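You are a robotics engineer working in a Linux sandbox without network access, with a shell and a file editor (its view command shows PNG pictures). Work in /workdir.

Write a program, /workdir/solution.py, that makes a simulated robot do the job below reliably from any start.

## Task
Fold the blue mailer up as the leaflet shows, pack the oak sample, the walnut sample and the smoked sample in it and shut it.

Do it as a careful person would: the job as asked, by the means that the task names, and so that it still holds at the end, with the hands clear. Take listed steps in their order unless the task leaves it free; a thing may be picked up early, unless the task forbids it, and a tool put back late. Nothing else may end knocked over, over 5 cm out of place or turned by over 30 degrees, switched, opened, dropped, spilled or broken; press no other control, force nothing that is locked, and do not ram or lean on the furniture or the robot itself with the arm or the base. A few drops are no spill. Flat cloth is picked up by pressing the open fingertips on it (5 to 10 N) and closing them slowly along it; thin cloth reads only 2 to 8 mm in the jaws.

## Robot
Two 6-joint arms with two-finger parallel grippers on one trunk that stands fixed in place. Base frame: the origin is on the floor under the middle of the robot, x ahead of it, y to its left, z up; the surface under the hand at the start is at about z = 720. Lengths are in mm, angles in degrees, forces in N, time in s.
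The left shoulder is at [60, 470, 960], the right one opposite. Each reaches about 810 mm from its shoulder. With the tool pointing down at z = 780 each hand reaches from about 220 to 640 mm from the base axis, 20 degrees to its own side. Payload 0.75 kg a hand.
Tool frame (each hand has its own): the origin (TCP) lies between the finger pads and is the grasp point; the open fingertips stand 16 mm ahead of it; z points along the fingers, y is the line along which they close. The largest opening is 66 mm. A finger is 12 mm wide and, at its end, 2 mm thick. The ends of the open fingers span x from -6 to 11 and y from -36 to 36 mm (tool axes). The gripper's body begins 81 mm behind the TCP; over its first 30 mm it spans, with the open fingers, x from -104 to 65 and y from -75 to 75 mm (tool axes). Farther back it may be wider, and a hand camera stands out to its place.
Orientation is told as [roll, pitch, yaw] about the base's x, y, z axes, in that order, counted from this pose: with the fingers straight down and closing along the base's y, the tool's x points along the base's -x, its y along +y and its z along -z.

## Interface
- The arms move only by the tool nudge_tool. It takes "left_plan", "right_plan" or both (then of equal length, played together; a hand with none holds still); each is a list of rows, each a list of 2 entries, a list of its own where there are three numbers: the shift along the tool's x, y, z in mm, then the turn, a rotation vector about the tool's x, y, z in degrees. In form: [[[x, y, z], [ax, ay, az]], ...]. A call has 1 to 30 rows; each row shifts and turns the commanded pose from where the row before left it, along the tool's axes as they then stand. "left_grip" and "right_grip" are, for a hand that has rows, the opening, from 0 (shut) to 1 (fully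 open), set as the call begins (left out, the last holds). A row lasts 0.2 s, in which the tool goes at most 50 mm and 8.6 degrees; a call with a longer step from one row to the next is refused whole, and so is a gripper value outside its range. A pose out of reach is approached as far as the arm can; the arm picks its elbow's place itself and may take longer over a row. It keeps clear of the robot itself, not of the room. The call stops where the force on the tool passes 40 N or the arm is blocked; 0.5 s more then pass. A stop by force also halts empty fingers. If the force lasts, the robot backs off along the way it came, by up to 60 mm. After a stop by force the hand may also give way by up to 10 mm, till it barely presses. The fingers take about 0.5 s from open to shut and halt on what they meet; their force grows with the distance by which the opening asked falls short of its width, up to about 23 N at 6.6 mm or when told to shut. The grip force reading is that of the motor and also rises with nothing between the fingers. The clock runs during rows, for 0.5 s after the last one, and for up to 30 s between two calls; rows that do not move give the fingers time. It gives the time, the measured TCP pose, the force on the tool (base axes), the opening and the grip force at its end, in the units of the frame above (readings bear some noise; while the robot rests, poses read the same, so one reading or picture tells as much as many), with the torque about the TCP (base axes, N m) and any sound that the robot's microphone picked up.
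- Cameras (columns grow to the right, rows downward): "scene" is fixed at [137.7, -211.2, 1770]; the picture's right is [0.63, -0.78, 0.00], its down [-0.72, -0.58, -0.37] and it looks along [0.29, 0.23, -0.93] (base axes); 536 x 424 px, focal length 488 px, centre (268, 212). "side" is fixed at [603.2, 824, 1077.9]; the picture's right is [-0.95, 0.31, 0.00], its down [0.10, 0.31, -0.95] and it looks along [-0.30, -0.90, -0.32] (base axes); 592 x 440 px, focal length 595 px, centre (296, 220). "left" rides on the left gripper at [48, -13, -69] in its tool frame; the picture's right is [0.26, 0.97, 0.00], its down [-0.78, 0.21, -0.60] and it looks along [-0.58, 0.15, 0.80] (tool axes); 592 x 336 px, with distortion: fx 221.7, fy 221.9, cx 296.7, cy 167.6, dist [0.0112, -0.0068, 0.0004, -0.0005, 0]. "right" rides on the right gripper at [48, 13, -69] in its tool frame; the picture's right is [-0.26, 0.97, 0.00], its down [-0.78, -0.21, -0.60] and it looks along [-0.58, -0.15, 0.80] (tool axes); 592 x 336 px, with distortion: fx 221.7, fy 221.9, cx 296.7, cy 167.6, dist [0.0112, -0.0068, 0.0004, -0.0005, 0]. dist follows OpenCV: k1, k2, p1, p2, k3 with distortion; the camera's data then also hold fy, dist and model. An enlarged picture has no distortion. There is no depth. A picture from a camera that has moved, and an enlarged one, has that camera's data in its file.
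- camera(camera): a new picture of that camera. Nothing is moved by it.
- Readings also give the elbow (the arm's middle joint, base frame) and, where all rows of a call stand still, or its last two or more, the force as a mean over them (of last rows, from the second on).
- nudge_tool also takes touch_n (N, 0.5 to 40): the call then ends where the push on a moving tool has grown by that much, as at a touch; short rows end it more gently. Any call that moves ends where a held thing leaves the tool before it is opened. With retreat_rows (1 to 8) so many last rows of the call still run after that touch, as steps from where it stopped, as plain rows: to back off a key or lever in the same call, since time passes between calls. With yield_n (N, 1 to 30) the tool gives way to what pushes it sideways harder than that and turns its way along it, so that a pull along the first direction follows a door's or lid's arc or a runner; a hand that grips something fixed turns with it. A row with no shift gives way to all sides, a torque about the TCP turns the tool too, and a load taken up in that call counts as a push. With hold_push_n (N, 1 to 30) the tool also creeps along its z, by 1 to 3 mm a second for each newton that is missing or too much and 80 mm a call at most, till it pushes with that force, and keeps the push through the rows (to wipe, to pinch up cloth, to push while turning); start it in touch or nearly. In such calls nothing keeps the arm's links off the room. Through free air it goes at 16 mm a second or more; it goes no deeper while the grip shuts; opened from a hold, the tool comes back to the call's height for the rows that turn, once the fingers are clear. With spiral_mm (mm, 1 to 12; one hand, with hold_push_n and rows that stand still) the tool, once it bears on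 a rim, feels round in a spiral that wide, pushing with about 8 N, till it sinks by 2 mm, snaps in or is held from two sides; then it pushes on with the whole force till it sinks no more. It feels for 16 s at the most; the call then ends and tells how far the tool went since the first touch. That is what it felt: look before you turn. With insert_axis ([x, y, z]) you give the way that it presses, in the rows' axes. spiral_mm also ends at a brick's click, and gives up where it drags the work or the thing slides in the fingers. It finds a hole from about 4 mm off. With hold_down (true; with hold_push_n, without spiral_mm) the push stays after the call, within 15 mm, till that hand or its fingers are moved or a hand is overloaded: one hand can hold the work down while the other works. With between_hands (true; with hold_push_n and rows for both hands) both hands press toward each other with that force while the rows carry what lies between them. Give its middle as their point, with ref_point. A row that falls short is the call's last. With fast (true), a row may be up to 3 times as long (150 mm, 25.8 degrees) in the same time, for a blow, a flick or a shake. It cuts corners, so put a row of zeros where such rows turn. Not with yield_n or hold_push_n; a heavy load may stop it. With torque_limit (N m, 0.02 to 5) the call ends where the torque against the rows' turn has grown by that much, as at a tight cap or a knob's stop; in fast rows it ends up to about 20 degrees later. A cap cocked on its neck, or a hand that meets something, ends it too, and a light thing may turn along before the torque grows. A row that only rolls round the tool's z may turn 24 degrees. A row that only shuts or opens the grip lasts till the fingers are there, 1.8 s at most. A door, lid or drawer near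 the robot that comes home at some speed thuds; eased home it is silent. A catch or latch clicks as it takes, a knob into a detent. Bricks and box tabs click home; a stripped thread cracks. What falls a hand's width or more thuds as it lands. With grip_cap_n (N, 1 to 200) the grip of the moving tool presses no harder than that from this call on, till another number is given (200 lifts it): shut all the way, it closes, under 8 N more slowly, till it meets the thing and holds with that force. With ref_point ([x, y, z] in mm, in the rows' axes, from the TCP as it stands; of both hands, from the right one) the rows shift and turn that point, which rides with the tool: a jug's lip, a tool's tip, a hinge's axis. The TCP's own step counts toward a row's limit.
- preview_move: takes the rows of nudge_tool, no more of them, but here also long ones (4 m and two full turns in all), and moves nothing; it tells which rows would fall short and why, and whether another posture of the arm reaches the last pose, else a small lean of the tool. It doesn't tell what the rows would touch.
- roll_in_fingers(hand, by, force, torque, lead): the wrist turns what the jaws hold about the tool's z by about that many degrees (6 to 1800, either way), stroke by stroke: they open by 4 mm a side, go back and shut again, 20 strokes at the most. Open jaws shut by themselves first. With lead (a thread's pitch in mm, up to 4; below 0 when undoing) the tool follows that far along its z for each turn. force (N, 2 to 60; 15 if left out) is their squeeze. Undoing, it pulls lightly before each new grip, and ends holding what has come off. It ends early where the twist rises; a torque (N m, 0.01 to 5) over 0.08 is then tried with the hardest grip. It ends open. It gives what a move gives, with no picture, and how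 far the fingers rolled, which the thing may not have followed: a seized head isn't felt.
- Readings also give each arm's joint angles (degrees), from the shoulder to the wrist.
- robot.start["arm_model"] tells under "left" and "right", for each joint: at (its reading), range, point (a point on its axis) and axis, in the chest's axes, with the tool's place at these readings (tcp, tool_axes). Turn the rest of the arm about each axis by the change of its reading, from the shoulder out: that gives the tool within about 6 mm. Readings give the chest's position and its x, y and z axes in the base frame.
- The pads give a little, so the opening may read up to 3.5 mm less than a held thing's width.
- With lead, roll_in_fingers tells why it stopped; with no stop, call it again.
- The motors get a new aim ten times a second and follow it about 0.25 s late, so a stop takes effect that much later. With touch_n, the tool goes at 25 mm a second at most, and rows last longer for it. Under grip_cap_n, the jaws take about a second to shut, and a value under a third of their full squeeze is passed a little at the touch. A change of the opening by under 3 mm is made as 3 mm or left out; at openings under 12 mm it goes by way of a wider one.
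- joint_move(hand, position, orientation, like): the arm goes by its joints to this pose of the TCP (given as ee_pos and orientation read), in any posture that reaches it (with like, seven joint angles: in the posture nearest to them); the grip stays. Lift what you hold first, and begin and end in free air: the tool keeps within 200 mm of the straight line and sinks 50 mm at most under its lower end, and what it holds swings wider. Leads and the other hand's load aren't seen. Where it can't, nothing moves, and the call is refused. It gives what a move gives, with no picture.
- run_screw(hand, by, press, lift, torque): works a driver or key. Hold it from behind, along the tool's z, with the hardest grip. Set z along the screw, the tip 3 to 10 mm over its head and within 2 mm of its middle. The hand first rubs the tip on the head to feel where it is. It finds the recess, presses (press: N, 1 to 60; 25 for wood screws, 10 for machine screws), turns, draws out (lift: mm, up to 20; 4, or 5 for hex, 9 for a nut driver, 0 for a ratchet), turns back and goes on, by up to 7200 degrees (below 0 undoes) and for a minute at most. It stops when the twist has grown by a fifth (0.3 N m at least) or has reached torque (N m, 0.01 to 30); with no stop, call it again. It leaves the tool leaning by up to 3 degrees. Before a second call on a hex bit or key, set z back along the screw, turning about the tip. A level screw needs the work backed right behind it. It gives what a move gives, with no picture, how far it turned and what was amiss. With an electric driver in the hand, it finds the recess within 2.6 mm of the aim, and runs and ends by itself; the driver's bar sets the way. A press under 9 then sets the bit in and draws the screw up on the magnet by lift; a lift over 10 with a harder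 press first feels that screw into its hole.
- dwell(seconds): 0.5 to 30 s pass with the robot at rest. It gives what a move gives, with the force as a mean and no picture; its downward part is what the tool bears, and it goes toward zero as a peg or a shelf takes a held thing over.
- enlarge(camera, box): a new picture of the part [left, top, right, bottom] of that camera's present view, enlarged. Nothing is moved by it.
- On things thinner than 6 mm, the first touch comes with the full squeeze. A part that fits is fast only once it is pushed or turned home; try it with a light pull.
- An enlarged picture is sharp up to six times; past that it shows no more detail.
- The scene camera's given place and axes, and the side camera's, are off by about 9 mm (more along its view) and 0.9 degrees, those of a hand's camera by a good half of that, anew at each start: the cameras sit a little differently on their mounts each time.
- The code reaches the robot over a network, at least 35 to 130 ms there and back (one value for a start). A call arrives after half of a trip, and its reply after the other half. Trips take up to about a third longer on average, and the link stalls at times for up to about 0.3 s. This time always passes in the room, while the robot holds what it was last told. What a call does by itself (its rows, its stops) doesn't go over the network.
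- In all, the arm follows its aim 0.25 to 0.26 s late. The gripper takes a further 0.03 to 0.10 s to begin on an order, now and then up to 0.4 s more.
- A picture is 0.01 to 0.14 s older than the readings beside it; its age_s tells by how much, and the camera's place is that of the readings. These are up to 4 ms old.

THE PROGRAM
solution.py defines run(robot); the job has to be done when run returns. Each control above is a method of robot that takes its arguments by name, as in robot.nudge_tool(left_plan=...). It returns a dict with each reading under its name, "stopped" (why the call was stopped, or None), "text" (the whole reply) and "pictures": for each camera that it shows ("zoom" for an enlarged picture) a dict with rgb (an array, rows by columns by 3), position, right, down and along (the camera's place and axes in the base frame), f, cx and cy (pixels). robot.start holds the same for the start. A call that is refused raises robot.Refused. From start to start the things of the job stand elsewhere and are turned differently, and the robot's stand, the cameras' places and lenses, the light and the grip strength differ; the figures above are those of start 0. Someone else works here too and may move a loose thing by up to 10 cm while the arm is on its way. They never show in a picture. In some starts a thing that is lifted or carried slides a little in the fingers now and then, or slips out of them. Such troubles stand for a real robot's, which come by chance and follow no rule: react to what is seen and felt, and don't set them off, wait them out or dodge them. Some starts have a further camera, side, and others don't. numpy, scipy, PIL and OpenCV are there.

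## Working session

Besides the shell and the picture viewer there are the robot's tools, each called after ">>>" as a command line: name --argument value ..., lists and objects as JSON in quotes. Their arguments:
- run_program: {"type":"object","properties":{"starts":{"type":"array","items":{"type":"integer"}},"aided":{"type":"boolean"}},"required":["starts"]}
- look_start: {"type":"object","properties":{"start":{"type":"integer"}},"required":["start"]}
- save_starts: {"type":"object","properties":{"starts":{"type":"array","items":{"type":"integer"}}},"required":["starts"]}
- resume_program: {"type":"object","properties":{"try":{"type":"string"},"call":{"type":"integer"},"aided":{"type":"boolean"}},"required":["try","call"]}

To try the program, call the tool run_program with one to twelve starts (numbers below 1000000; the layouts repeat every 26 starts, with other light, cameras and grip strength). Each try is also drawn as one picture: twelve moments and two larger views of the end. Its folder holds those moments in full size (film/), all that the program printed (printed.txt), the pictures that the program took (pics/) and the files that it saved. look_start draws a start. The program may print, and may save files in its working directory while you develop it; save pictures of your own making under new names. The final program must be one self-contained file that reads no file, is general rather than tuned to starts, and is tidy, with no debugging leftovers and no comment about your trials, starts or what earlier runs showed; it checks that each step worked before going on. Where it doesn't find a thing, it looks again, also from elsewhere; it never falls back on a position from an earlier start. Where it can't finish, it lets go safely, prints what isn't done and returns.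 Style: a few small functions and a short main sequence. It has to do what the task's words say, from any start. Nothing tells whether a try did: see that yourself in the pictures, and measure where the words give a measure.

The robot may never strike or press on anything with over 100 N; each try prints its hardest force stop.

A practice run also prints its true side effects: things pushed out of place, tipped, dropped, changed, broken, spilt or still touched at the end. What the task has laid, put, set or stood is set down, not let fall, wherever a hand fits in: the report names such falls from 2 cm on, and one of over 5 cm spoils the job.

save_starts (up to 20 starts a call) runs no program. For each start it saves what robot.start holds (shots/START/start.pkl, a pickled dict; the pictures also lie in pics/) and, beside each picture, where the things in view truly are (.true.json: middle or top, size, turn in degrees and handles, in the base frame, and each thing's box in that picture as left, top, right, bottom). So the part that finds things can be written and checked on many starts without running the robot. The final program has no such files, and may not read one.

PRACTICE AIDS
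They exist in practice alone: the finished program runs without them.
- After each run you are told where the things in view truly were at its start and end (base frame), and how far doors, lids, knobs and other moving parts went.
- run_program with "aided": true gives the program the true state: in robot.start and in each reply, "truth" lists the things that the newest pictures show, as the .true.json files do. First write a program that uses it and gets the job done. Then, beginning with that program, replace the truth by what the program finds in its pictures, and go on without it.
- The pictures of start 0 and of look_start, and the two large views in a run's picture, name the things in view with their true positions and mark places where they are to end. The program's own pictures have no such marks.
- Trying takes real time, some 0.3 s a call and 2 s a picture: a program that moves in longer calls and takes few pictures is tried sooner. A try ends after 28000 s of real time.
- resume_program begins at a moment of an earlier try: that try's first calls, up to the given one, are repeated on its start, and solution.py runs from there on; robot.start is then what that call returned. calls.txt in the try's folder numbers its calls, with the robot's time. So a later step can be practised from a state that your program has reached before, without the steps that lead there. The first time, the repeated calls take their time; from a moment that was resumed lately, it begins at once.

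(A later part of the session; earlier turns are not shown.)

```bash
cd /workdir; cat src/a_geometry.py src/b_arms.py
```

```text
"""Fold the blue mailer as its leaflet shows, pack the three wood samples and shut it.

Lengths are in mm, angles in degrees, poses are 4 x 4 matrices. The mailer's frame lies on
the table under the middle of its floor: u to the right, v toward the lid, w up.
"""
import cv2
import numpy as np
from scipy import ndimage
from scipy.optimize import least_squares
from scipy.spatial.transform import Rotation

TABLE = 720.0
CARD = 3.0
HANDS = {"left": -1, "right": 1}


class Trouble(Exception):
    """A step that did not work."""


class Slip(Trouble):
    """The robot stopped because what lay between its fingers gave way."""


# ---------------------------------------------------------------- geometry

def unit(vector):
    vector = np.asarray(vector, float)
    return vector / np.linalg.norm(vector)


def turn(vector):
    """The rotation matrix of a rotation vector in degrees."""
    return cv2.Rodrigues(np.radians(np.asarray(vector, float)))[0]


def turn_vector(matrix):
    return np.degrees(Rotation.from_matrix(matrix[:3, :3]).as_rotvec())


def pose(position=(0, 0, 0), rotation=np.eye(3)):
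    matrix = np.eye(4)
    matrix[:3, :3], matrix[:3, 3] = rotation, position
    return matrix


def flat_pose(x, y, yaw, z=TABLE):
    return pose((x, y, z), turn((0, 0, yaw)))


def yaw_of(matrix):
    return np.degrees(np.arctan2(matrix[1, 0], matrix[0, 0]))


def hinge(point, axis, angle):
    rotation = turn(np.asarray(axis) * angle)
    return pose(point - rotation @ point, rotation)


def inverse(matrix):
    return np.linalg.inv(matrix)


def carry(matrix, points):
    return np.asarray(points, float) @ matrix[:3, :3].T + matrix[:3, 3]


def between(a, b, share):
    swing = turn_vector(a[:3, :3].T @ b[:3, :3])
    return pose(a[:3, 3] + (b[:3, 3] - a[:3, 3]) * share, a[:3, :3] @ turn(swing * share))


def gap(a, b):
    """Distance and angle between two poses."""
    return np.linalg.norm(a[:3, 3] - b[:3, 3]), np.linalg.norm(turn_vector(a[:3, :3].T @ b[:3, :3]))


def wrap(angle, period=360):
    return (angle + period / 2) % period - period / 2


# ---------------------------------------------------------------- the arms

TIP = pose((2.5, 0, 16))                                # middle of the fingertips' edge, from the TCP
JOINTS = [0, 1, 3, 4, 5, 6]                             # the readings that are real joints
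FRICTION = np.array([0.25, 0.68, 0.42, 0.2, 0.25, 0.2])  # how far each joint trails its command
SOFTNESS = np.array([0.85, 0.29, 0.4, 2.5, 0.95, 3.5])   # how far each joint gives, degrees per N m
PACE = np.array([3.6, 3.6, 4.5, 7, 7, 7])                # degrees a row, for one joint alone
OPENING = 66.0


class Arm:
    """One arm's model. Poses are those of the fingertips as they truly stand."""

    def __init__(self, name, start):
        model, chest = start["arm_model"][name], np.array(start["chest position"])
        self.name = name
        self.rest = np.array(model["at"])[JOINTS]
        self.limits = np.array(model["range"])[JOINTS]
        self.points = np.array(model["point"])[JOINTS] + chest
        self.axes = [unit(axis) for axis in np.array(model["axis"])[JOINTS]]
        tool_axes = Rotation.from_matrix(np.array(model["tool_axes"]).T).as_matrix()
        self.tool = pose(model["tcp"] + chest, tool_axes)
        self.offset = np.zeros(6)                       # true minus read joint angles
        self.lag = np.array([FRICTION, -FRICTION])      # read minus commanded, going down and going up
        self.read(start)
        self.mount = inverse(self.chain(self.joints)[0]) @ camera_pose(start["pictures"][name])
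        self.adopt()

    def chain(self, joints):
        """The TCP's pose and the joints' points and axes."""
        motion, points, axes = np.eye(4), [], []
        for point, axis, angle in zip(self.points, self.axes, joints - self.rest):
            points.append(carry(motion, point))
            axes.append(motion[:3, :3] @ axis)
            motion = motion @ hinge(point, axis, angle)
        return motion @ self.tool, np.array(points), np.array(axes)

    def solve(self, target, joints):
        """The joint angles near the given ones that put the TCP at the target, or None."""
        joints = np.array(joints, float)
        for _ in range(40):
            now, points, axes = self.chain(joints)
            error = np.r_[target[:3, 3] - now[:3, 3], turn_vector(target[:3, :3] @ now[:3, :3].T)]
            if np.abs(error).max() < 0.01:
                return joints
            jacobian = np.vstack([np.radians(np.cross(axes, now[:3, 3] - points).T), axes.T])
            step = np.linalg.solve(jacobian.T @ jacobian + 1e-4 * np.eye(6), jacobian.T @ error)
            joints += step * min(1, 15 / np.abs(step).max())
        return None

    def joints_for(self, tip, near):
        joints = self.solve(tip @ inverse(TIP), near + self.offset)
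        if joints is None:
            return None
        joints -= self.offset
        inside = (joints > self.limits[:, 0] + 2) & (joints < self.limits[:, 1] - 2)
        return joints if inside.all() and joints[2] > 18 else None

    def posture(self, tip):
        """The joint angles that put the fingertips there with the wrist bent its usual way, or None."""
        for roll in (-90, 0, 90):
            joints = self.solve(tip @ inverse(TIP), self.rest * (1, 1, 1, 0, 1, 0) + (0, 0, 0, 0, 0, roll))
            if joints is not None:
                if joints[4] < 0:
                    joints = joints * (1, 1, 1, 1, -1, 1) + (0, 0, 0, 180, 0, 180)
                joints = self.joints_for(tip, wrap(joints) - self.offset)
            if joints is not None:
                return joints
        return None

    def read(self, reply):
        angles = reply[self.name + "_orientation"]
        rotation = Rotation.from_euler("xyz", angles, degrees=True).as_matrix() @ np.diag([-1, 1, -1])
        coarse = np.array(reply[self.name + "_joint angles"])[JOINTS]
        fine = self.solve(pose(reply[self.name + "_ee_pos"], rotation), coarse)
        self.joints = coarse if fine is None or np.abs(fine - coarse).max() > 0.3 else fine
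        self.width = reply[self.name + "_width"]
        self.force = np.array(reply[self.name + "_contact_force"])

    def adopt(self):
        """Take the place where the arm stands as its goal and its command."""
        self.goal, self.command = self.joints.copy(), self.joints.copy()
        self.drive, self.trim, self.push = np.zeros(6), np.zeros(6), np.zeros(3)

    def tip(self, joints=None):
        return self.chain((self.joints if joints is None else joints) + self.offset)[0] @ TIP

    def aim(self):
        return self.tip(self.goal)

    def levers(self, joints):
        tool, points, axes = self.chain(joints)
        return np.cross(axes, (tool @ TIP)[:3, 3] - points)

    def row_to(self, joints, push):
        """The row that brings the joints there, leading each by what friction and the wanted push hold back."""
        self.drive = np.clip(self.drive + (joints - self.goal) / 0.06, -1, 1)
        self.trim *= np.exp(-np.abs(joints - self.goal))
        share = (self.drive + 1) / 2
        command = joints + self.trim - (self.lag[0] * (1 - share) + self.lag[1] * share)
        command += SOFTNESS * (self.levers(joints) @ push) / 1000
        step = inverse(self.chain(self.command)[0]) @ self.chain(command)[0]
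        self.goal, self.command, self.push = joints, command, push
        return [step[:3, 3].tolist(), turn_vector(step).tolist()]

    def learn(self):
        """Learn the joints' friction from what they, at rest in free air, miss of their goal."""
        for joint in np.flatnonzero(np.abs(self.drive) == 1):
            self.lag[int(self.drive[joint] > 0), joint] -= 0.15 * np.clip(self.goal - self.joints, -1, 1)[joint]

    def correct(self):
        """Drive on the joints that are to blame for the fingertips' error."""
        levers = np.radians(np.linalg.norm(self.levers(self.joints), axis=1))
        miss = np.clip(self.goal - self.joints, -1, 1)
        for joint in np.flatnonzero(np.abs(miss) * levers > 0.5):
            if miss[joint] * self.drive[joint] > 0.99 * abs(miss[joint]):
                self.trim[joint] += 0.7 * miss[joint]
            else:
                self.drive[joint], self.trim[joint] = np.sign(miss[joint]), 0


class Rig:
    """The robot: moves its fingertips along paths and takes pictures."""

    def __init__(self, robot):
        self.robot = robot
        self.arms = {name: Arm(name, robot.start) for name in HANDS}
        self.heard = ""

    def send(self, rows, grips, **options):
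        count = max(len(own) for own in rows.values())
        for first in range(0, count, 30):
            arguments = {name + "_plan": own[first:first + 30] for name, own in rows.items()}
            arguments.update({name + "_grip": width / OPENING for name, width in grips.items()})
            self.take(self.robot.nudge_tool(**arguments, **options))

    def take(self, reply):
        self.heard += reply["text"]
        for arm in self.arms.values():
            arm.read(reply)
        if reply["stopped"]:
            for arm in self.arms.values():
                arm.adopt()
            raise (Slip if "left the tool" in reply["stopped"] else Trouble)(reply["stopped"])

    def move(self, paths, speed=20.0, grips=None, pushes=None):
        """Take each hand through its poses, all hands in step; speed is in mm a row.

        pushes gives, for a hand, the force (N, base axes) that it is to put on the work at each pose.
        """
        paths = {name: np.reshape(path, (-1, 4, 4)) for name, path in paths.items()}
        pushes = {name: np.reshape((pushes or {}).get(name, self.arms[name].push), (-1, 3)) for name in paths}
        tracks = {name: [(self.arms[name].goal, self.arms[name].push)] for name in paths}
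        last = {name: self.arms[name].aim() for name in paths}
        for index in range(max(len(path) for path in paths.values())):
            goals = {name: path[min(index, len(path) - 1)] for name, path in paths.items()}
            gaps = np.array([gap(last[name], goals[name]) for name in paths])
            count = int(np.ceil(max(gaps[:, 0].max() / speed, gaps[:, 1].max() / min(5, speed / 2), 0.5)))
            for name, track in tracks.items():
                forces = np.linspace(track[-1][1], pushes[name][min(index, len(pushes[name]) - 1)], count + 1)
                for step in range(1, count + 1):
                    joints = self.arms[name].joints_for(between(last[name], goals[name], step / count), track[-1][0])
                    if joints is None:
                        raise Trouble(f"the {name} hand cannot reach {goals[name][:3, 3].round()}")
                    track.append((joints, forces[step]))
            last = goals
        try:
            self.send({name: [self.arms[name].row_to(*step) for step in track[1:]]
                       for name, track in tracks.items()}, grips or {})
        except Slip:
            self.move(last, speed, grips, {name: track[-1][1] for name, track in tracks.items()})

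    def travel(self, tips, grips=None):
        """Take hands through free air by their joints."""
        goals = {name: self.arms[name].posture(tip) for name, tip in tips.items()}
        if any(goal is None for goal in goals.values()):
            raise Trouble("a hand cannot reach its place")
        count = int(max(np.abs((goal - self.arms[name].goal) / PACE).sum() for name, goal in goals.items())) + 2
        self.send({name: [self.arms[name].row_to(joints, np.zeros(3))
                          for joints in np.linspace(self.arms[name].goal, goal, count)[1:]]
                   for name, goal in goals.items()}, grips or {})

    def press(self, name, force):
        """From now on the hand pushes with this force (N, base axes) on what it touches."""
        arm = self.arms[name]
        self.send({name: [arm.row_to(arm.goal, push) for push in np.linspace(arm.push, force, 3)[1:]]}, {})

    def insist(self, name, way, most):
        """Push harder along a way, with `most` N at the most, till the fingertips are at their goal."""
        arm = self.arms[name]
        give = np.radians(SOFTNESS) @ (arm.levers(arm.goal) @ way) ** 2 / 1000
        for _ in range(5):
            short, spare = (arm.aim() - arm.tip())[:3, 3] @ way, most - arm.push @ way
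            if short < 0.8 or spare < 0.1:
                break
            self.press(name, arm.push + way * min(short / give, spare))

    def grip(self, widths, rows=3, **options):
        self.send({name: [[[0, 0, 0], [0, 0, 0]]] * rows for name in widths}, widths, **options)

    def settle(self, *names, within=1.2):
        """Bring hands that are in free air exactly to their goals."""
        for name in names:
            self.arms[name].learn()
        for _ in range(5):
            off = [self.arms[name] for name in names if gap(self.arms[name].tip(), self.arms[name].aim())[0] > within]
            if not off:
                return
            for arm in off:
                arm.correct()
            self.send({arm.name: [arm.row_to(arm.goal, arm.push)] for arm in off}, {})

    def picture(self, camera, box=None):
        if box is None:
            reply = self.robot.camera(camera=camera)
        else:
            reply = self.robot.enlarge(camera=camera, box=[float(edge) for edge in box])
        return next(iter(reply["pictures"].values()))


def camera_pose(picture):
    axes = np.column_stack([picture["right"], picture["down"], picture["along"]])
    return pose(picture["position"], Rotation.from_matrix(axes).as_matrix())
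```

```bash
cd /workdir; cat src/c_card.py src/d_vision.py
```

```text
# ---------------------------------------------------------------- the mailer's shape

def across(half):
    """A whole outline from its right half."""
    return half + [(-u, v) for u, v in half[::-1]]


def lengthwise(half):
    """A whole outline from its far half."""
    return [(u, -v) for u, v in half] + half[::-1]


def cut_panels():
    """name: (parent, a point of the crease, the way the panel lies from it, outline), all in the flat blank."""
    ear = [(85, 54.5), (128.7, 54.5), (132.3, 58), (132.3, 94.5), (107, 108.5), (85, 110.3)]
    wing = [(77, 115), (86.5, 116.5), (104, 126), (117, 139.6), (129.3, 157), (129.3, 188), (77, 206)]
    panels = {
        "floor": (None, (0, 0), (0, 1), across([(88.2, -51.5), (88.2, 51.5)])),
        "front": ("floor", (0, -51.5), (0, -1), across([(4, -103), (10.7, -112.8), (85, -112.8), (85, -51.5)])),
        "back": ("floor", (0, 51.5), (0, 1), across([(85, 51.5), (85, 112.4)])),
        "lid": ("back", (0, 112.4), (0, 1), across([(77, 112.4), (77, 212)])),
        "tuck": ("lid", (0, 212), (0, 1), across([(72.5, 212), (72.5, 249), (70, 259), (62.5, 266.5), (52.5, 269)])),
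    }
    for hand, side in HANDS.items():
        for name, parent, crease, outline in (
                ("front ear", "front", 85, [(u, -v) for u, v in ear[::-1]]),
                ("back ear", "back", 85, ear),
                ("wing", "lid", 77, wing),
                ("outer", "floor", 88.2, lengthwise([(88.2, 52), (149.3, 53)])),
                ("top", hand + " outer", 149.3, lengthwise([(149.3, 49.3), (156.1, 49)])),
                ("inner", hand + " top", 156.1, lengthwise([(156.1, 49), (215, 46)]))):
            panels[f"{hand} {name}"] = (parent, (side * crease, 0), (side, 0),
                                        [(side * u, v) for u, v in outline][::side])
    return {name: (parent, np.array([*point, CARD / 2]), np.array([*way, 0.0]), np.array(outline, float))
            for name, (parent, point, way, outline) in panels.items()}


PANELS = cut_panels()


def rim_samples(name, spacing=4.0):
    """Points round a panel's outline, with their outward normals."""
    outline, samples = PANELS[name][3], []
    for a, b in zip(outline, np.roll(outline, -1, axis=0)):
        count, way = int(np.linalg.norm(b - a) // spacing), unit(b - a)
        samples += [(*(a + (b - a) * (step + 0.5) / count), 0, way[1], -way[0], 0) for step in range(count)]
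    return np.array(samples)


RIMS = {name: rim_samples(name) for name in PANELS}


class Mailer:
    """Where the mailer stands and how far each crease is folded."""

    def __init__(self, place, folds=None):
        self.place = place
        self.folds = dict.fromkeys(list(PANELS)[1:], 0.0) | (folds or {})

    def bent(self, folds):
        return Mailer(self.place, self.folds | folds)

    def frames(self):
        """For each panel, the matrix that takes points of the flat blank to the base frame."""
        frames = {"floor": self.place}
        for name, angle in self.folds.items():
            parent, point, way, _ = PANELS[name]
            frames[name] = frames[parent] @ hinge(point, (way[1], -way[0], 0), angle)
        return frames

    def covers(self, eye, points):
        """How far from the eye each ray through a point first meets card, as a share of the way to the point."""
        nearest = np.full(len(points), np.inf)
        for name, frame in self.frames().items():
            start, ends = carry(inverse(frame), eye), carry(inverse(frame), points)
            share = ((CARD if start[2] > CARD / 2 else 0) - start[2]) / (ends[:, 2] - start[2] + 1e-9)
            hits = (start + share[:, None] * (ends - start))[:, :2]
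            outline = PANELS[name][3]
            a, b = outline[:, None], np.roll(outline, -1, axis=0)[:, None]
            spans = (a[..., 1] > hits[:, 1]) != (b[..., 1] > hits[:, 1])
            crossing = a[..., 0] + (hits[:, 1] - a[..., 1]) * (b - a)[..., 0] / ((b - a)[..., 1] + 1e-9)
            inside = (spans & (crossing > hits[:, 0])).sum(axis=0) % 2 == 1
            nearest = np.where(inside & (share > 0), np.minimum(nearest, share), nearest)
        return nearest


# ---------------------------------------------------------------- seeing

def block(xs, ys, zs):
    return np.array([(x, y, z) for x in xs for y in ys for z in zs], float)


BEAM = block((0, 182), (-560, 560), (820, 880))


def hand_hulls(width):
    """Convex parts of a hand, from its fingertips: the two fingers first."""
    fingers = [np.vstack([block((-6, 6), (0, 2), (0,)), block((-24, 25), (0, 27), (-50,)),
                          block((-30, 32), (3, 32), (-62, -97))]) * (1, side, 1) + (0, side * width / 2, 0)
               for side in (-1, 1)]
    return fingers + [block((-27, 27), (-75, 75), (-97, -122)), block((-30, 25), (-25, 25), (-122, -200)),
                      block((-108, -30), (-24, 24), (-105, -165)), block((27, 63), (-25, 25), (-72, -115))]


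def arm_hulls(arm):
    """Convex parts of a whole arm in the base frame."""
    points = arm.chain(arm.joints + arm.offset)[1]
    links = [np.vstack([points[a] + block(*[(-size, size)] * 3), points[b] + block(*[(-size, size)] * 3)])
             for a, b, size in ((1, 2, 70), (2, 3, 40), (3, 4, 32))]
    return [carry(arm.tip(), hull) for hull in hand_hulls(arm.width)] + links


class View:
    """A picture without distortion, with the true place of its camera and a mask of what the robot hides."""

    def __init__(self, picture, camera, hulls=(), margin=4):
        self.focal = np.array([picture["f"], picture.get("fy", picture["f"])])
        self.centre = np.array([picture["cx"], picture["cy"]]) - 0.5
        self.camera = camera
        rgb = picture["rgb"]
        if "dist" in picture:
            matrix = np.array([[self.focal[0], 0, self.centre[0]], [0, self.focal[1], self.centre[1]], [0, 0, 1]])
            rgb = cv2.undistort(rgb, matrix, np.array(picture["dist"]))
        self.rgb = rgb.astype(np.float32)
        self.blue = self.rgb[..., 2] - self.rgb[..., 0]
        self.hidden = np.zeros(self.blue.shape, np.uint8)
        for hull in hulls:
            self.hide(hull)
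        self.hidden = cv2.dilate(self.hidden, np.ones((2 * margin + 1,) * 2, np.uint8))

    def hide(self, hull):
        shares = np.linspace(0, 1, 12)[:, None, None, None]
        points = (hull[:, None] * shares + hull * (1 - shares)).reshape(-1, 3)
        points = points[carry(inverse(self.camera), points)[:, 2] > 8]
        if len(points) > 2:
            cv2.fillConvexPoly(self.hidden, cv2.convexHull(self.pixels(points).astype(np.int32)), 1)

    def pixels(self, points, camera=None):
        local = carry(inverse(self.camera if camera is None else camera), points)
        return self.centre + self.focal * local[..., :2] / np.maximum(local[..., 2:], 1)

    def sample(self, image, pixels, outside=0):
        pixels = pixels.astype(np.float32)
        return cv2.remap(image, pixels[..., 0], pixels[..., 1], cv2.INTER_LINEAR, borderValue=(outside,) * 4)

    def blueness(self):
        """From 0 for grey things to 1 for the card, whatever the light's colour."""
        ratio = cv2.GaussianBlur(self.blue / (self.rgb[..., 2] + self.rgb[..., 0] + 40), (0, 0), 0.7)
        grey = np.clip(np.percentile(ratio, 25), -0.08, 0.08)
        return np.clip((ratio - grey - 0.05) / 0.08, 0, 1)


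class Edges:
    """Points of the mailer's outline that a view should show, matched to the edges of the blue in it."""

    def __init__(self, view, mailer, reach):
        self.view, eye = view, view.camera[:3, 3]
        self.flat, points, normals = {}, [], []
        for name, frame in mailer.frames().items():
            face = CARD if carry(inverse(frame), eye)[2] > CARD / 2 else 0
            self.flat[name] = RIMS[name][:, :3] + (0, 0, face)
            points.append(carry(frame, self.flat[name]))
            normals.append(RIMS[name][:, 3:] @ frame[:3, :3].T)
        points, normals = np.vstack(points), np.vstack(normals)
        along = np.vstack([np.cross(RIMS[name][:, 3:], (0, 0, 1)) @ frame[:3, :3].T
                           for name, frame in mailer.frames().items()])
        pixels = view.pixels(points)
        way = view.pixels(points + along) - pixels
        self.normals = way[:, ::-1] * (1, -1) / (np.linalg.norm(way, axis=1, keepdims=True) + 1e-9)
        self.normals *= np.sign(((view.pixels(points + normals) - pixels) * self.normals).sum(axis=1, keepdims=True))
        depth = carry(inverse(view.camera), points)[:, 2]
        self.scale = np.maximum(depth, 20) / view.focal[0]
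        outward = (self.normals @ view.camera[:3, :2].T) * np.maximum(2 * self.scale, 4)[:, None]
        shown = ((depth > 25) & (view.sample(view.hidden, pixels[None], 1)[0] == 0)
                 & (mailer.covers(eye, points - 0.3 * normals) > 0.985) & np.isinf(mailer.covers(eye, points + outward)))
        offsets, strength = self.search(pixels, reach / self.scale)
        self.shown, self.found = shown, shown & (strength > 7)
        self.targets = pixels + offsets[:, None] * self.normals

    def search(self, pixels, reach):
        reach = np.clip(reach, 2, 60)[:, None]
        steps = np.arange(-reach.max() - 4, reach.max() + 4, 0.5)
        lines = pixels[:, None] + steps[:, None] * self.normals[:, None]
        fall = -2 * ndimage.gaussian_filter1d(self.view.sample(self.view.blue, lines, np.nan), 2.5, axis=1, order=1)
        fall = np.nan_to_num(fall) * (self.view.sample(self.view.hidden, lines, 1) == 0)
        peaks = (fall > np.roll(fall, 1, axis=1)) & (fall >= np.roll(fall, -1, axis=1)) & (np.abs(steps) <= reach)
        best = (peaks * fall * np.exp(-0.5 * (steps / reach) ** 2)).argmax(axis=1).clip(1, len(steps) - 2)
        before, peak, after = (fall[np.arange(len(best)), best + shift] for shift in (-1, 0, 1))
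        fine = np.clip((before - after) / (2 * (before - 2 * peak + after) - 1e-6), -1, 1)
        return steps[best] + 0.5 * fine, np.where((before > 0) & (after > 0) & (best > 1), 2 * peak, 0)

    def misses(self, frames, camera=None):
        """How far, in mm, each matched point lies from its edge."""
        points = np.vstack([carry(frames[name], flat) for name, flat in self.flat.items()])[self.found]
        offsets = self.view.pixels(points, camera) - self.targets[self.found]
        return (offsets * self.normals[self.found]).sum(axis=1) * self.scale[self.found]

    def agreement(self, frames):
        """The share of the outline in view that lies on an edge."""
        return (np.abs(self.misses(frames)) < np.maximum(1.5, self.scale[self.found])).sum() / max(self.shown.sum(), 1)


def robust(misses, scale):
    return misses / np.sqrt(1 + np.abs(misses) / scale + (misses / scale) ** 2 / 4) / scale


def shifted(matrix, change, pivot):
    """A pose shifted by change[:3] and turned about the pivot by change[3:]."""
    return pose(change[:3]) @ hinge(pivot, change[3:], 1) @ matrix


def locate_camera(view, mailer, pivot, slack):
    """Move a view's camera till it sees the mailer's outline where the picture has it. Tells how well it does."""
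    first, change, frames = view.camera, np.zeros(6), mailer.frames()
    prior = np.repeat(slack, 3)
    for reach in np.geomspace(3 * slack[0], 2, 7):
        edges = Edges(view, mailer, reach)
        change = least_squares(lambda x: np.r_[robust(edges.misses(frames, shifted(first, x, pivot)), reach / 4),
                                               x / prior], change, max_nfev=8).x
        view.camera = shifted(first, change, pivot)
    return edges.agreement(frames) if edges.found.sum() > 40 else 0.0


def table_map(view, image, height, step):
    """An image as seen from straight above on a level plane, and the base x, y of each of its pixels."""
    grid = np.dstack(np.meshgrid(np.arange(0, 900, step), np.arange(-700, 700, step)))
    pixels = view.pixels(np.dstack([grid, np.full(grid.shape[:2], height)]))
    return view.sample(image, pixels), view.sample(view.hidden, pixels, 1) == 0, grid


def find_blank(view, step=4.0):
    """Where the flat blank lies in a view from above, and how well the blue fits it (0 to 1)."""
    blue, seen, grid = table_map(view, view.blueness(), TABLE + CARD, step)
    evidence = np.pad((2 * blue - 1) * seen, 75).astype(np.float32)
    best = (-np.inf,)
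    for yaw in range(-180, 180, 3):
        shape = np.zeros((151, 151), np.float32)
        for *_, outline in PANELS.values():
            cv2.fillPoly(shape, [np.round(outline @ turn((0, 0, yaw))[:2, :2].T / step + 75).astype(np.int32)], 1)
        _, score, _, (column, row) = cv2.minMaxLoc(cv2.matchTemplate(evidence, shape, cv2.TM_CCORR))
        best = max(best, (score / shape.sum(), *grid[row, column], yaw))
    return Mailer(flat_pose(*best[1:])), best[0]


def finger_corners(view, arm):
    """The pixels of the open fingertips' inner corners on the camera's side, seen against the blue card."""
    blue = cv2.GaussianBlur(view.rgb[..., 2], (0, 0), 1)
    corners = []
    for side in (-1, 1):
        column, row = view.pixels(carry(arm.tip(), (6, side * arm.width / 2, 0))).astype(int)
        left, top = max(column - 75, 0), max(row - 75, 0)
        patch = blue[top:row + 75, left:column + 75].astype(np.uint8)
        labels, _ = ndimage.label(patch < cv2.threshold(patch, 0, 255, cv2.THRESH_OTSU)[0])
        rows, columns = np.nonzero(labels == np.bincount(labels.ravel(), minlength=2)[1:].argmax() + 1)
        lead = -0.6 * side * columns - 0.8 * rows
        foremost = lead > lead.max() - 0.7
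        corners.append((left + columns[foremost].mean(), top + rows[foremost].mean()))
    return np.array(corners)
```

```bash
cd /workdir; cat src/e_eyes.py src/f_moves.py dev/hook.py
```

```text
# ---------------------------------------------------------------- knowing where things are

def aimed(position, lean=0.0, toward=0.0, twist=0.0):
    """A fingertip pose in the mailer's frame, for the right hand.

    Upright and untwisted, the fingers close along v with the camera on the right. The hand then leans by
    `lean` in the direction `toward` (0: right, 90: toward the lid).
    """
    axis = turn((0, 0, toward)) @ (0, 1, 0)
    return pose(position, turn(axis * lean) @ turn((0, 0, twist)) @ np.diag([1.0, -1, -1]))


def for_hand(name, matrix):
    """A right hand's pose in the mailer's frame, mirrored if it is for the left."""
    return matrix if name == "right" else np.diag([-1.0, 1, 1, 1]) @ matrix @ np.diag([1.0, -1, 1, 1])


class Eyes:
    """Calibrates the arms and cameras on the mailer, and keeps track of it."""

    def __init__(self, rig):
        self.rig = rig
        self.scene = camera_pose(rig.robot.start["pictures"]["scene"])
        self.mailer = None
        self.sightings = []
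        self.tips_seen = {}

    def view(self, camera, box=None):
        picture = self.rig.picture(camera, box)
        arms = self.rig.arms
        hulls = [BEAM] + [hull for arm in arms.values() if arm.name != camera for hull in arm_hulls(arm)]
        if camera == "scene":
            return View(picture, self.scene, hulls, margin=int(picture["f"] / 90))
        arm = arms[camera]
        return View(picture, arm.tip() @ inverse(TIP) @ arm.mount, hulls + arm_hulls(arm)[:2])

    def find_fingertips(self, name):
        """Measure where the open fingertips stand before the hand's camera."""
        arm = self.rig.arms[name]
        view = self.view(name, (166, 36, 426, 186))
        pixels = finger_corners(view, arm)
        corners = carry(TIP, [(6, side * arm.width / 2, 0) for side in (-1, 1)])
        centre = corners.mean(axis=0)

        def misses(change):
            seen = view.pixels(corners, shifted(arm.mount, change, centre))
            return np.r_[(seen - pixels).ravel(), change[:3] / 20, change[3:]]

        fit = least_squares(misses, np.zeros(6))
        if np.linalg.norm(fit.x[:3]) > 28 or np.abs(fit.fun).max() > 3:
            return False
        arm.mount = shifted(arm.mount, fit.x, centre)
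        return True

    def sight(self, name, slack):
        """Note where a hand truly stands over the mailer, for the calibration."""
        arm = self.rig.arms[name]
        view = self.view(name)
        if locate_camera(view, self.mailer, arm.tip()[:3, 3], slack) < 0.7:
            return False
        self.sightings.append((name, arm.joints.copy(), inverse(self.mailer.place) @ view.camera))
        return True

    def calibrate(self):
        """Fit the joints' offsets and the mailer's place to all sightings."""
        arms, place = self.rig.arms, self.mailer.place
        start = np.array([*place[:2, 3], yaw_of(place)])

        def misses(x):
            offsets = dict(zip(arms, x[3:].reshape(2, 6)))
            result = [(x[:3] - start) / (8, 8, 2), x[3:] / np.tile((1.5, 0.5, 0.5, 3, 3, 3), 2)]
            for name, joints, seen in self.sightings:
                model = arms[name].chain(joints + offsets[name])[0] @ TIP
                truth = flat_pose(*x[:3]) @ seen @ inverse(arms[name].mount) @ TIP
                result += [(truth[:3, 3] - model[:3, 3]) / 0.7, turn_vector(truth[:3, :3] @ model[:3, :3].T) / 0.5]
            return np.concatenate(result)

        fit = least_squares(misses, np.r_[start, np.ravel([arm.offset for arm in arms.values()])], loss="soft_l1")
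        self.mailer.place = flat_pose(*fit.x[:3])
        for arm, offset in zip(arms.values(), fit.x[3:].reshape(2, 6)):
            arm.offset = offset
        return fit.fun[15:].reshape(-1, 6)



# ---------------------------------------------------------------- working the card

def heading(angle):
    return turn((0, 0, angle))[:, 0]


def finger(point, out, twist, lean=0.0, tilt=0.0, width=0.0):
    """The right hand's pose that has the finger on the side `out` (a heading) with its tip at the point.

    The hand leans toward `out`, and tilts toward its camera.
    """
    upright = aimed((0, 0, 0), tilt, twist, twist)
    side = np.sign(upright[:3, 1] @ heading(out))
    corner = 6 * np.clip(tilt / 10, -1, 1)
    return pose(point, turn(heading(out + 90) * lean)) @ upright @ pose((-corner, -side * width / 2, 0))


def swung(panel, point, angle):
    """Where a point of the flat blank gets to when the panel's crease alone is folded."""
    _, pivot, way, _ = PANELS[panel]
    return carry(hinge(pivot, (way[1], -way[0], 0), angle), point)

# ---- dev hooks
import pickle, os
from PIL import Image as _Image
_out=open('log.txt','w'); _n=[0]; _LOG=[]
def say(*a):
    with np.printoptions(precision=1,suppress=True,linewidth=200): print(*a,file=_out,flush=True)
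class Spy:
    def __init__(s,r): s._r=r; s.start=r.start; s.Refused=r.Refused; s.truth={}; s.calls=0; s.note(r.start)
    def note(s,r):
        s.fresh=[t['name'] for t in r.get('truth') or []]
        for t in r.get('truth') or []: s.truth[t['name']]=t
    def __getattr__(s,k):
        def f(**kw):
            r=getattr(s._r,k)(**kw); s.calls+=1; s.note(r)
            t=[l for l in r.get('text','').split('\n') if l and not l.startswith(('left_','right_','chest','clock','left joints','right joints'))]
            if t and k not in('camera','enlarge'): say('   #%d'%s.calls,*t)
            return r
        return f
    def angles(s):
        return ' '.join('%s=%.1f'%(''.join(w[0] for w in n.split()[2:]) if len(n.split())>3 else n.split()[2],s.truth[n]['now']) for n in sorted(s.fresh) if 'now' in s.truth[n] and abs(s.truth[n]['now'])>.25)
    def place(s):
        t=s.truth['blue mailer']; return flat_pose(t['centre'][0],t['centre'][1],t['yaw'])
def overlay(view,mailer=None,reach=4):
    im=view.rgb.astype(np.uint8).copy()
    cs,_=cv2.findContours(view.hidden,cv2.RETR_LIST,cv2.CHAIN_APPROX_NONE); cv2.drawContours(im,cs,-1,(255,0,255),1)
    if mailer is not None:
        e=Edges(view,mailer,reach); fr=mailer.frames(); P=view.pixels(np.vstack([carry(fr[n],f) for n,f in e.flat.items()]))
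        for p,sh,fo in zip(P,e.shown,e.found):
            if sh: cv2.circle(im,tuple((p*16).astype(int)),14,(0,255,0) if fo else (255,0,0),-1,cv2.LINE_AA,4)
    return im
def keep(im,tag):
    _n[0]+=1; _Image.fromarray(im).save('v%03d_%s.jpg'%(_n[0],tag.replace(' ','_')),quality=92)
def snap(rig,mailer,tag,half=150,cams=('side',),at=(0,0,50)):
    for cam in cams:
        if cam in HANDS: keep(rig.picture(cam)['rgb'],tag); continue
        p=rig.robot.start['pictures'][cam] if cam in rig.robot.start.get('pictures',{}) else rig.pics[cam]
        v=View(p,camera_pose(p)); P=carry(mailer.place,at); q=v.pixels(P); H,W=p['rgb'].shape[:2]
        h=min(half*p['f']/np.linalg.norm(P-p['position']),H/2); w=h*W/H; x=np.clip(q[0],w,W-w); y=np.clip(q[1],h,H-h)
        keep(rig.picture(cam,[x-w,y-h,x+w,y+h])['rgb'],tag)
    say('#%d'%rig.robot.calls,tag,rig.robot.angles(),'box',[rig.robot.truth['blue mailer'][k] for k in('centre','yaw','tilt')] if 'blue mailer' in rig.robot.fresh else '')

_take=Rig.take
def _logged(self,reply):
    try: _take(self,reply)
    finally:
        _LOG.append({n:dict(q=a.joints.copy(),cmd=a.command.copy(),goal=a.goal.copy(),F=a.force.copy(),M=np.array(reply[n+'_ft_torque']),push=a.push.copy(),drive=a.drive.copy()) for n,a in self.arms.items()})
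        pickle.dump(_LOG,open('joints.pkl','wb'))
Rig.take=_logged
```

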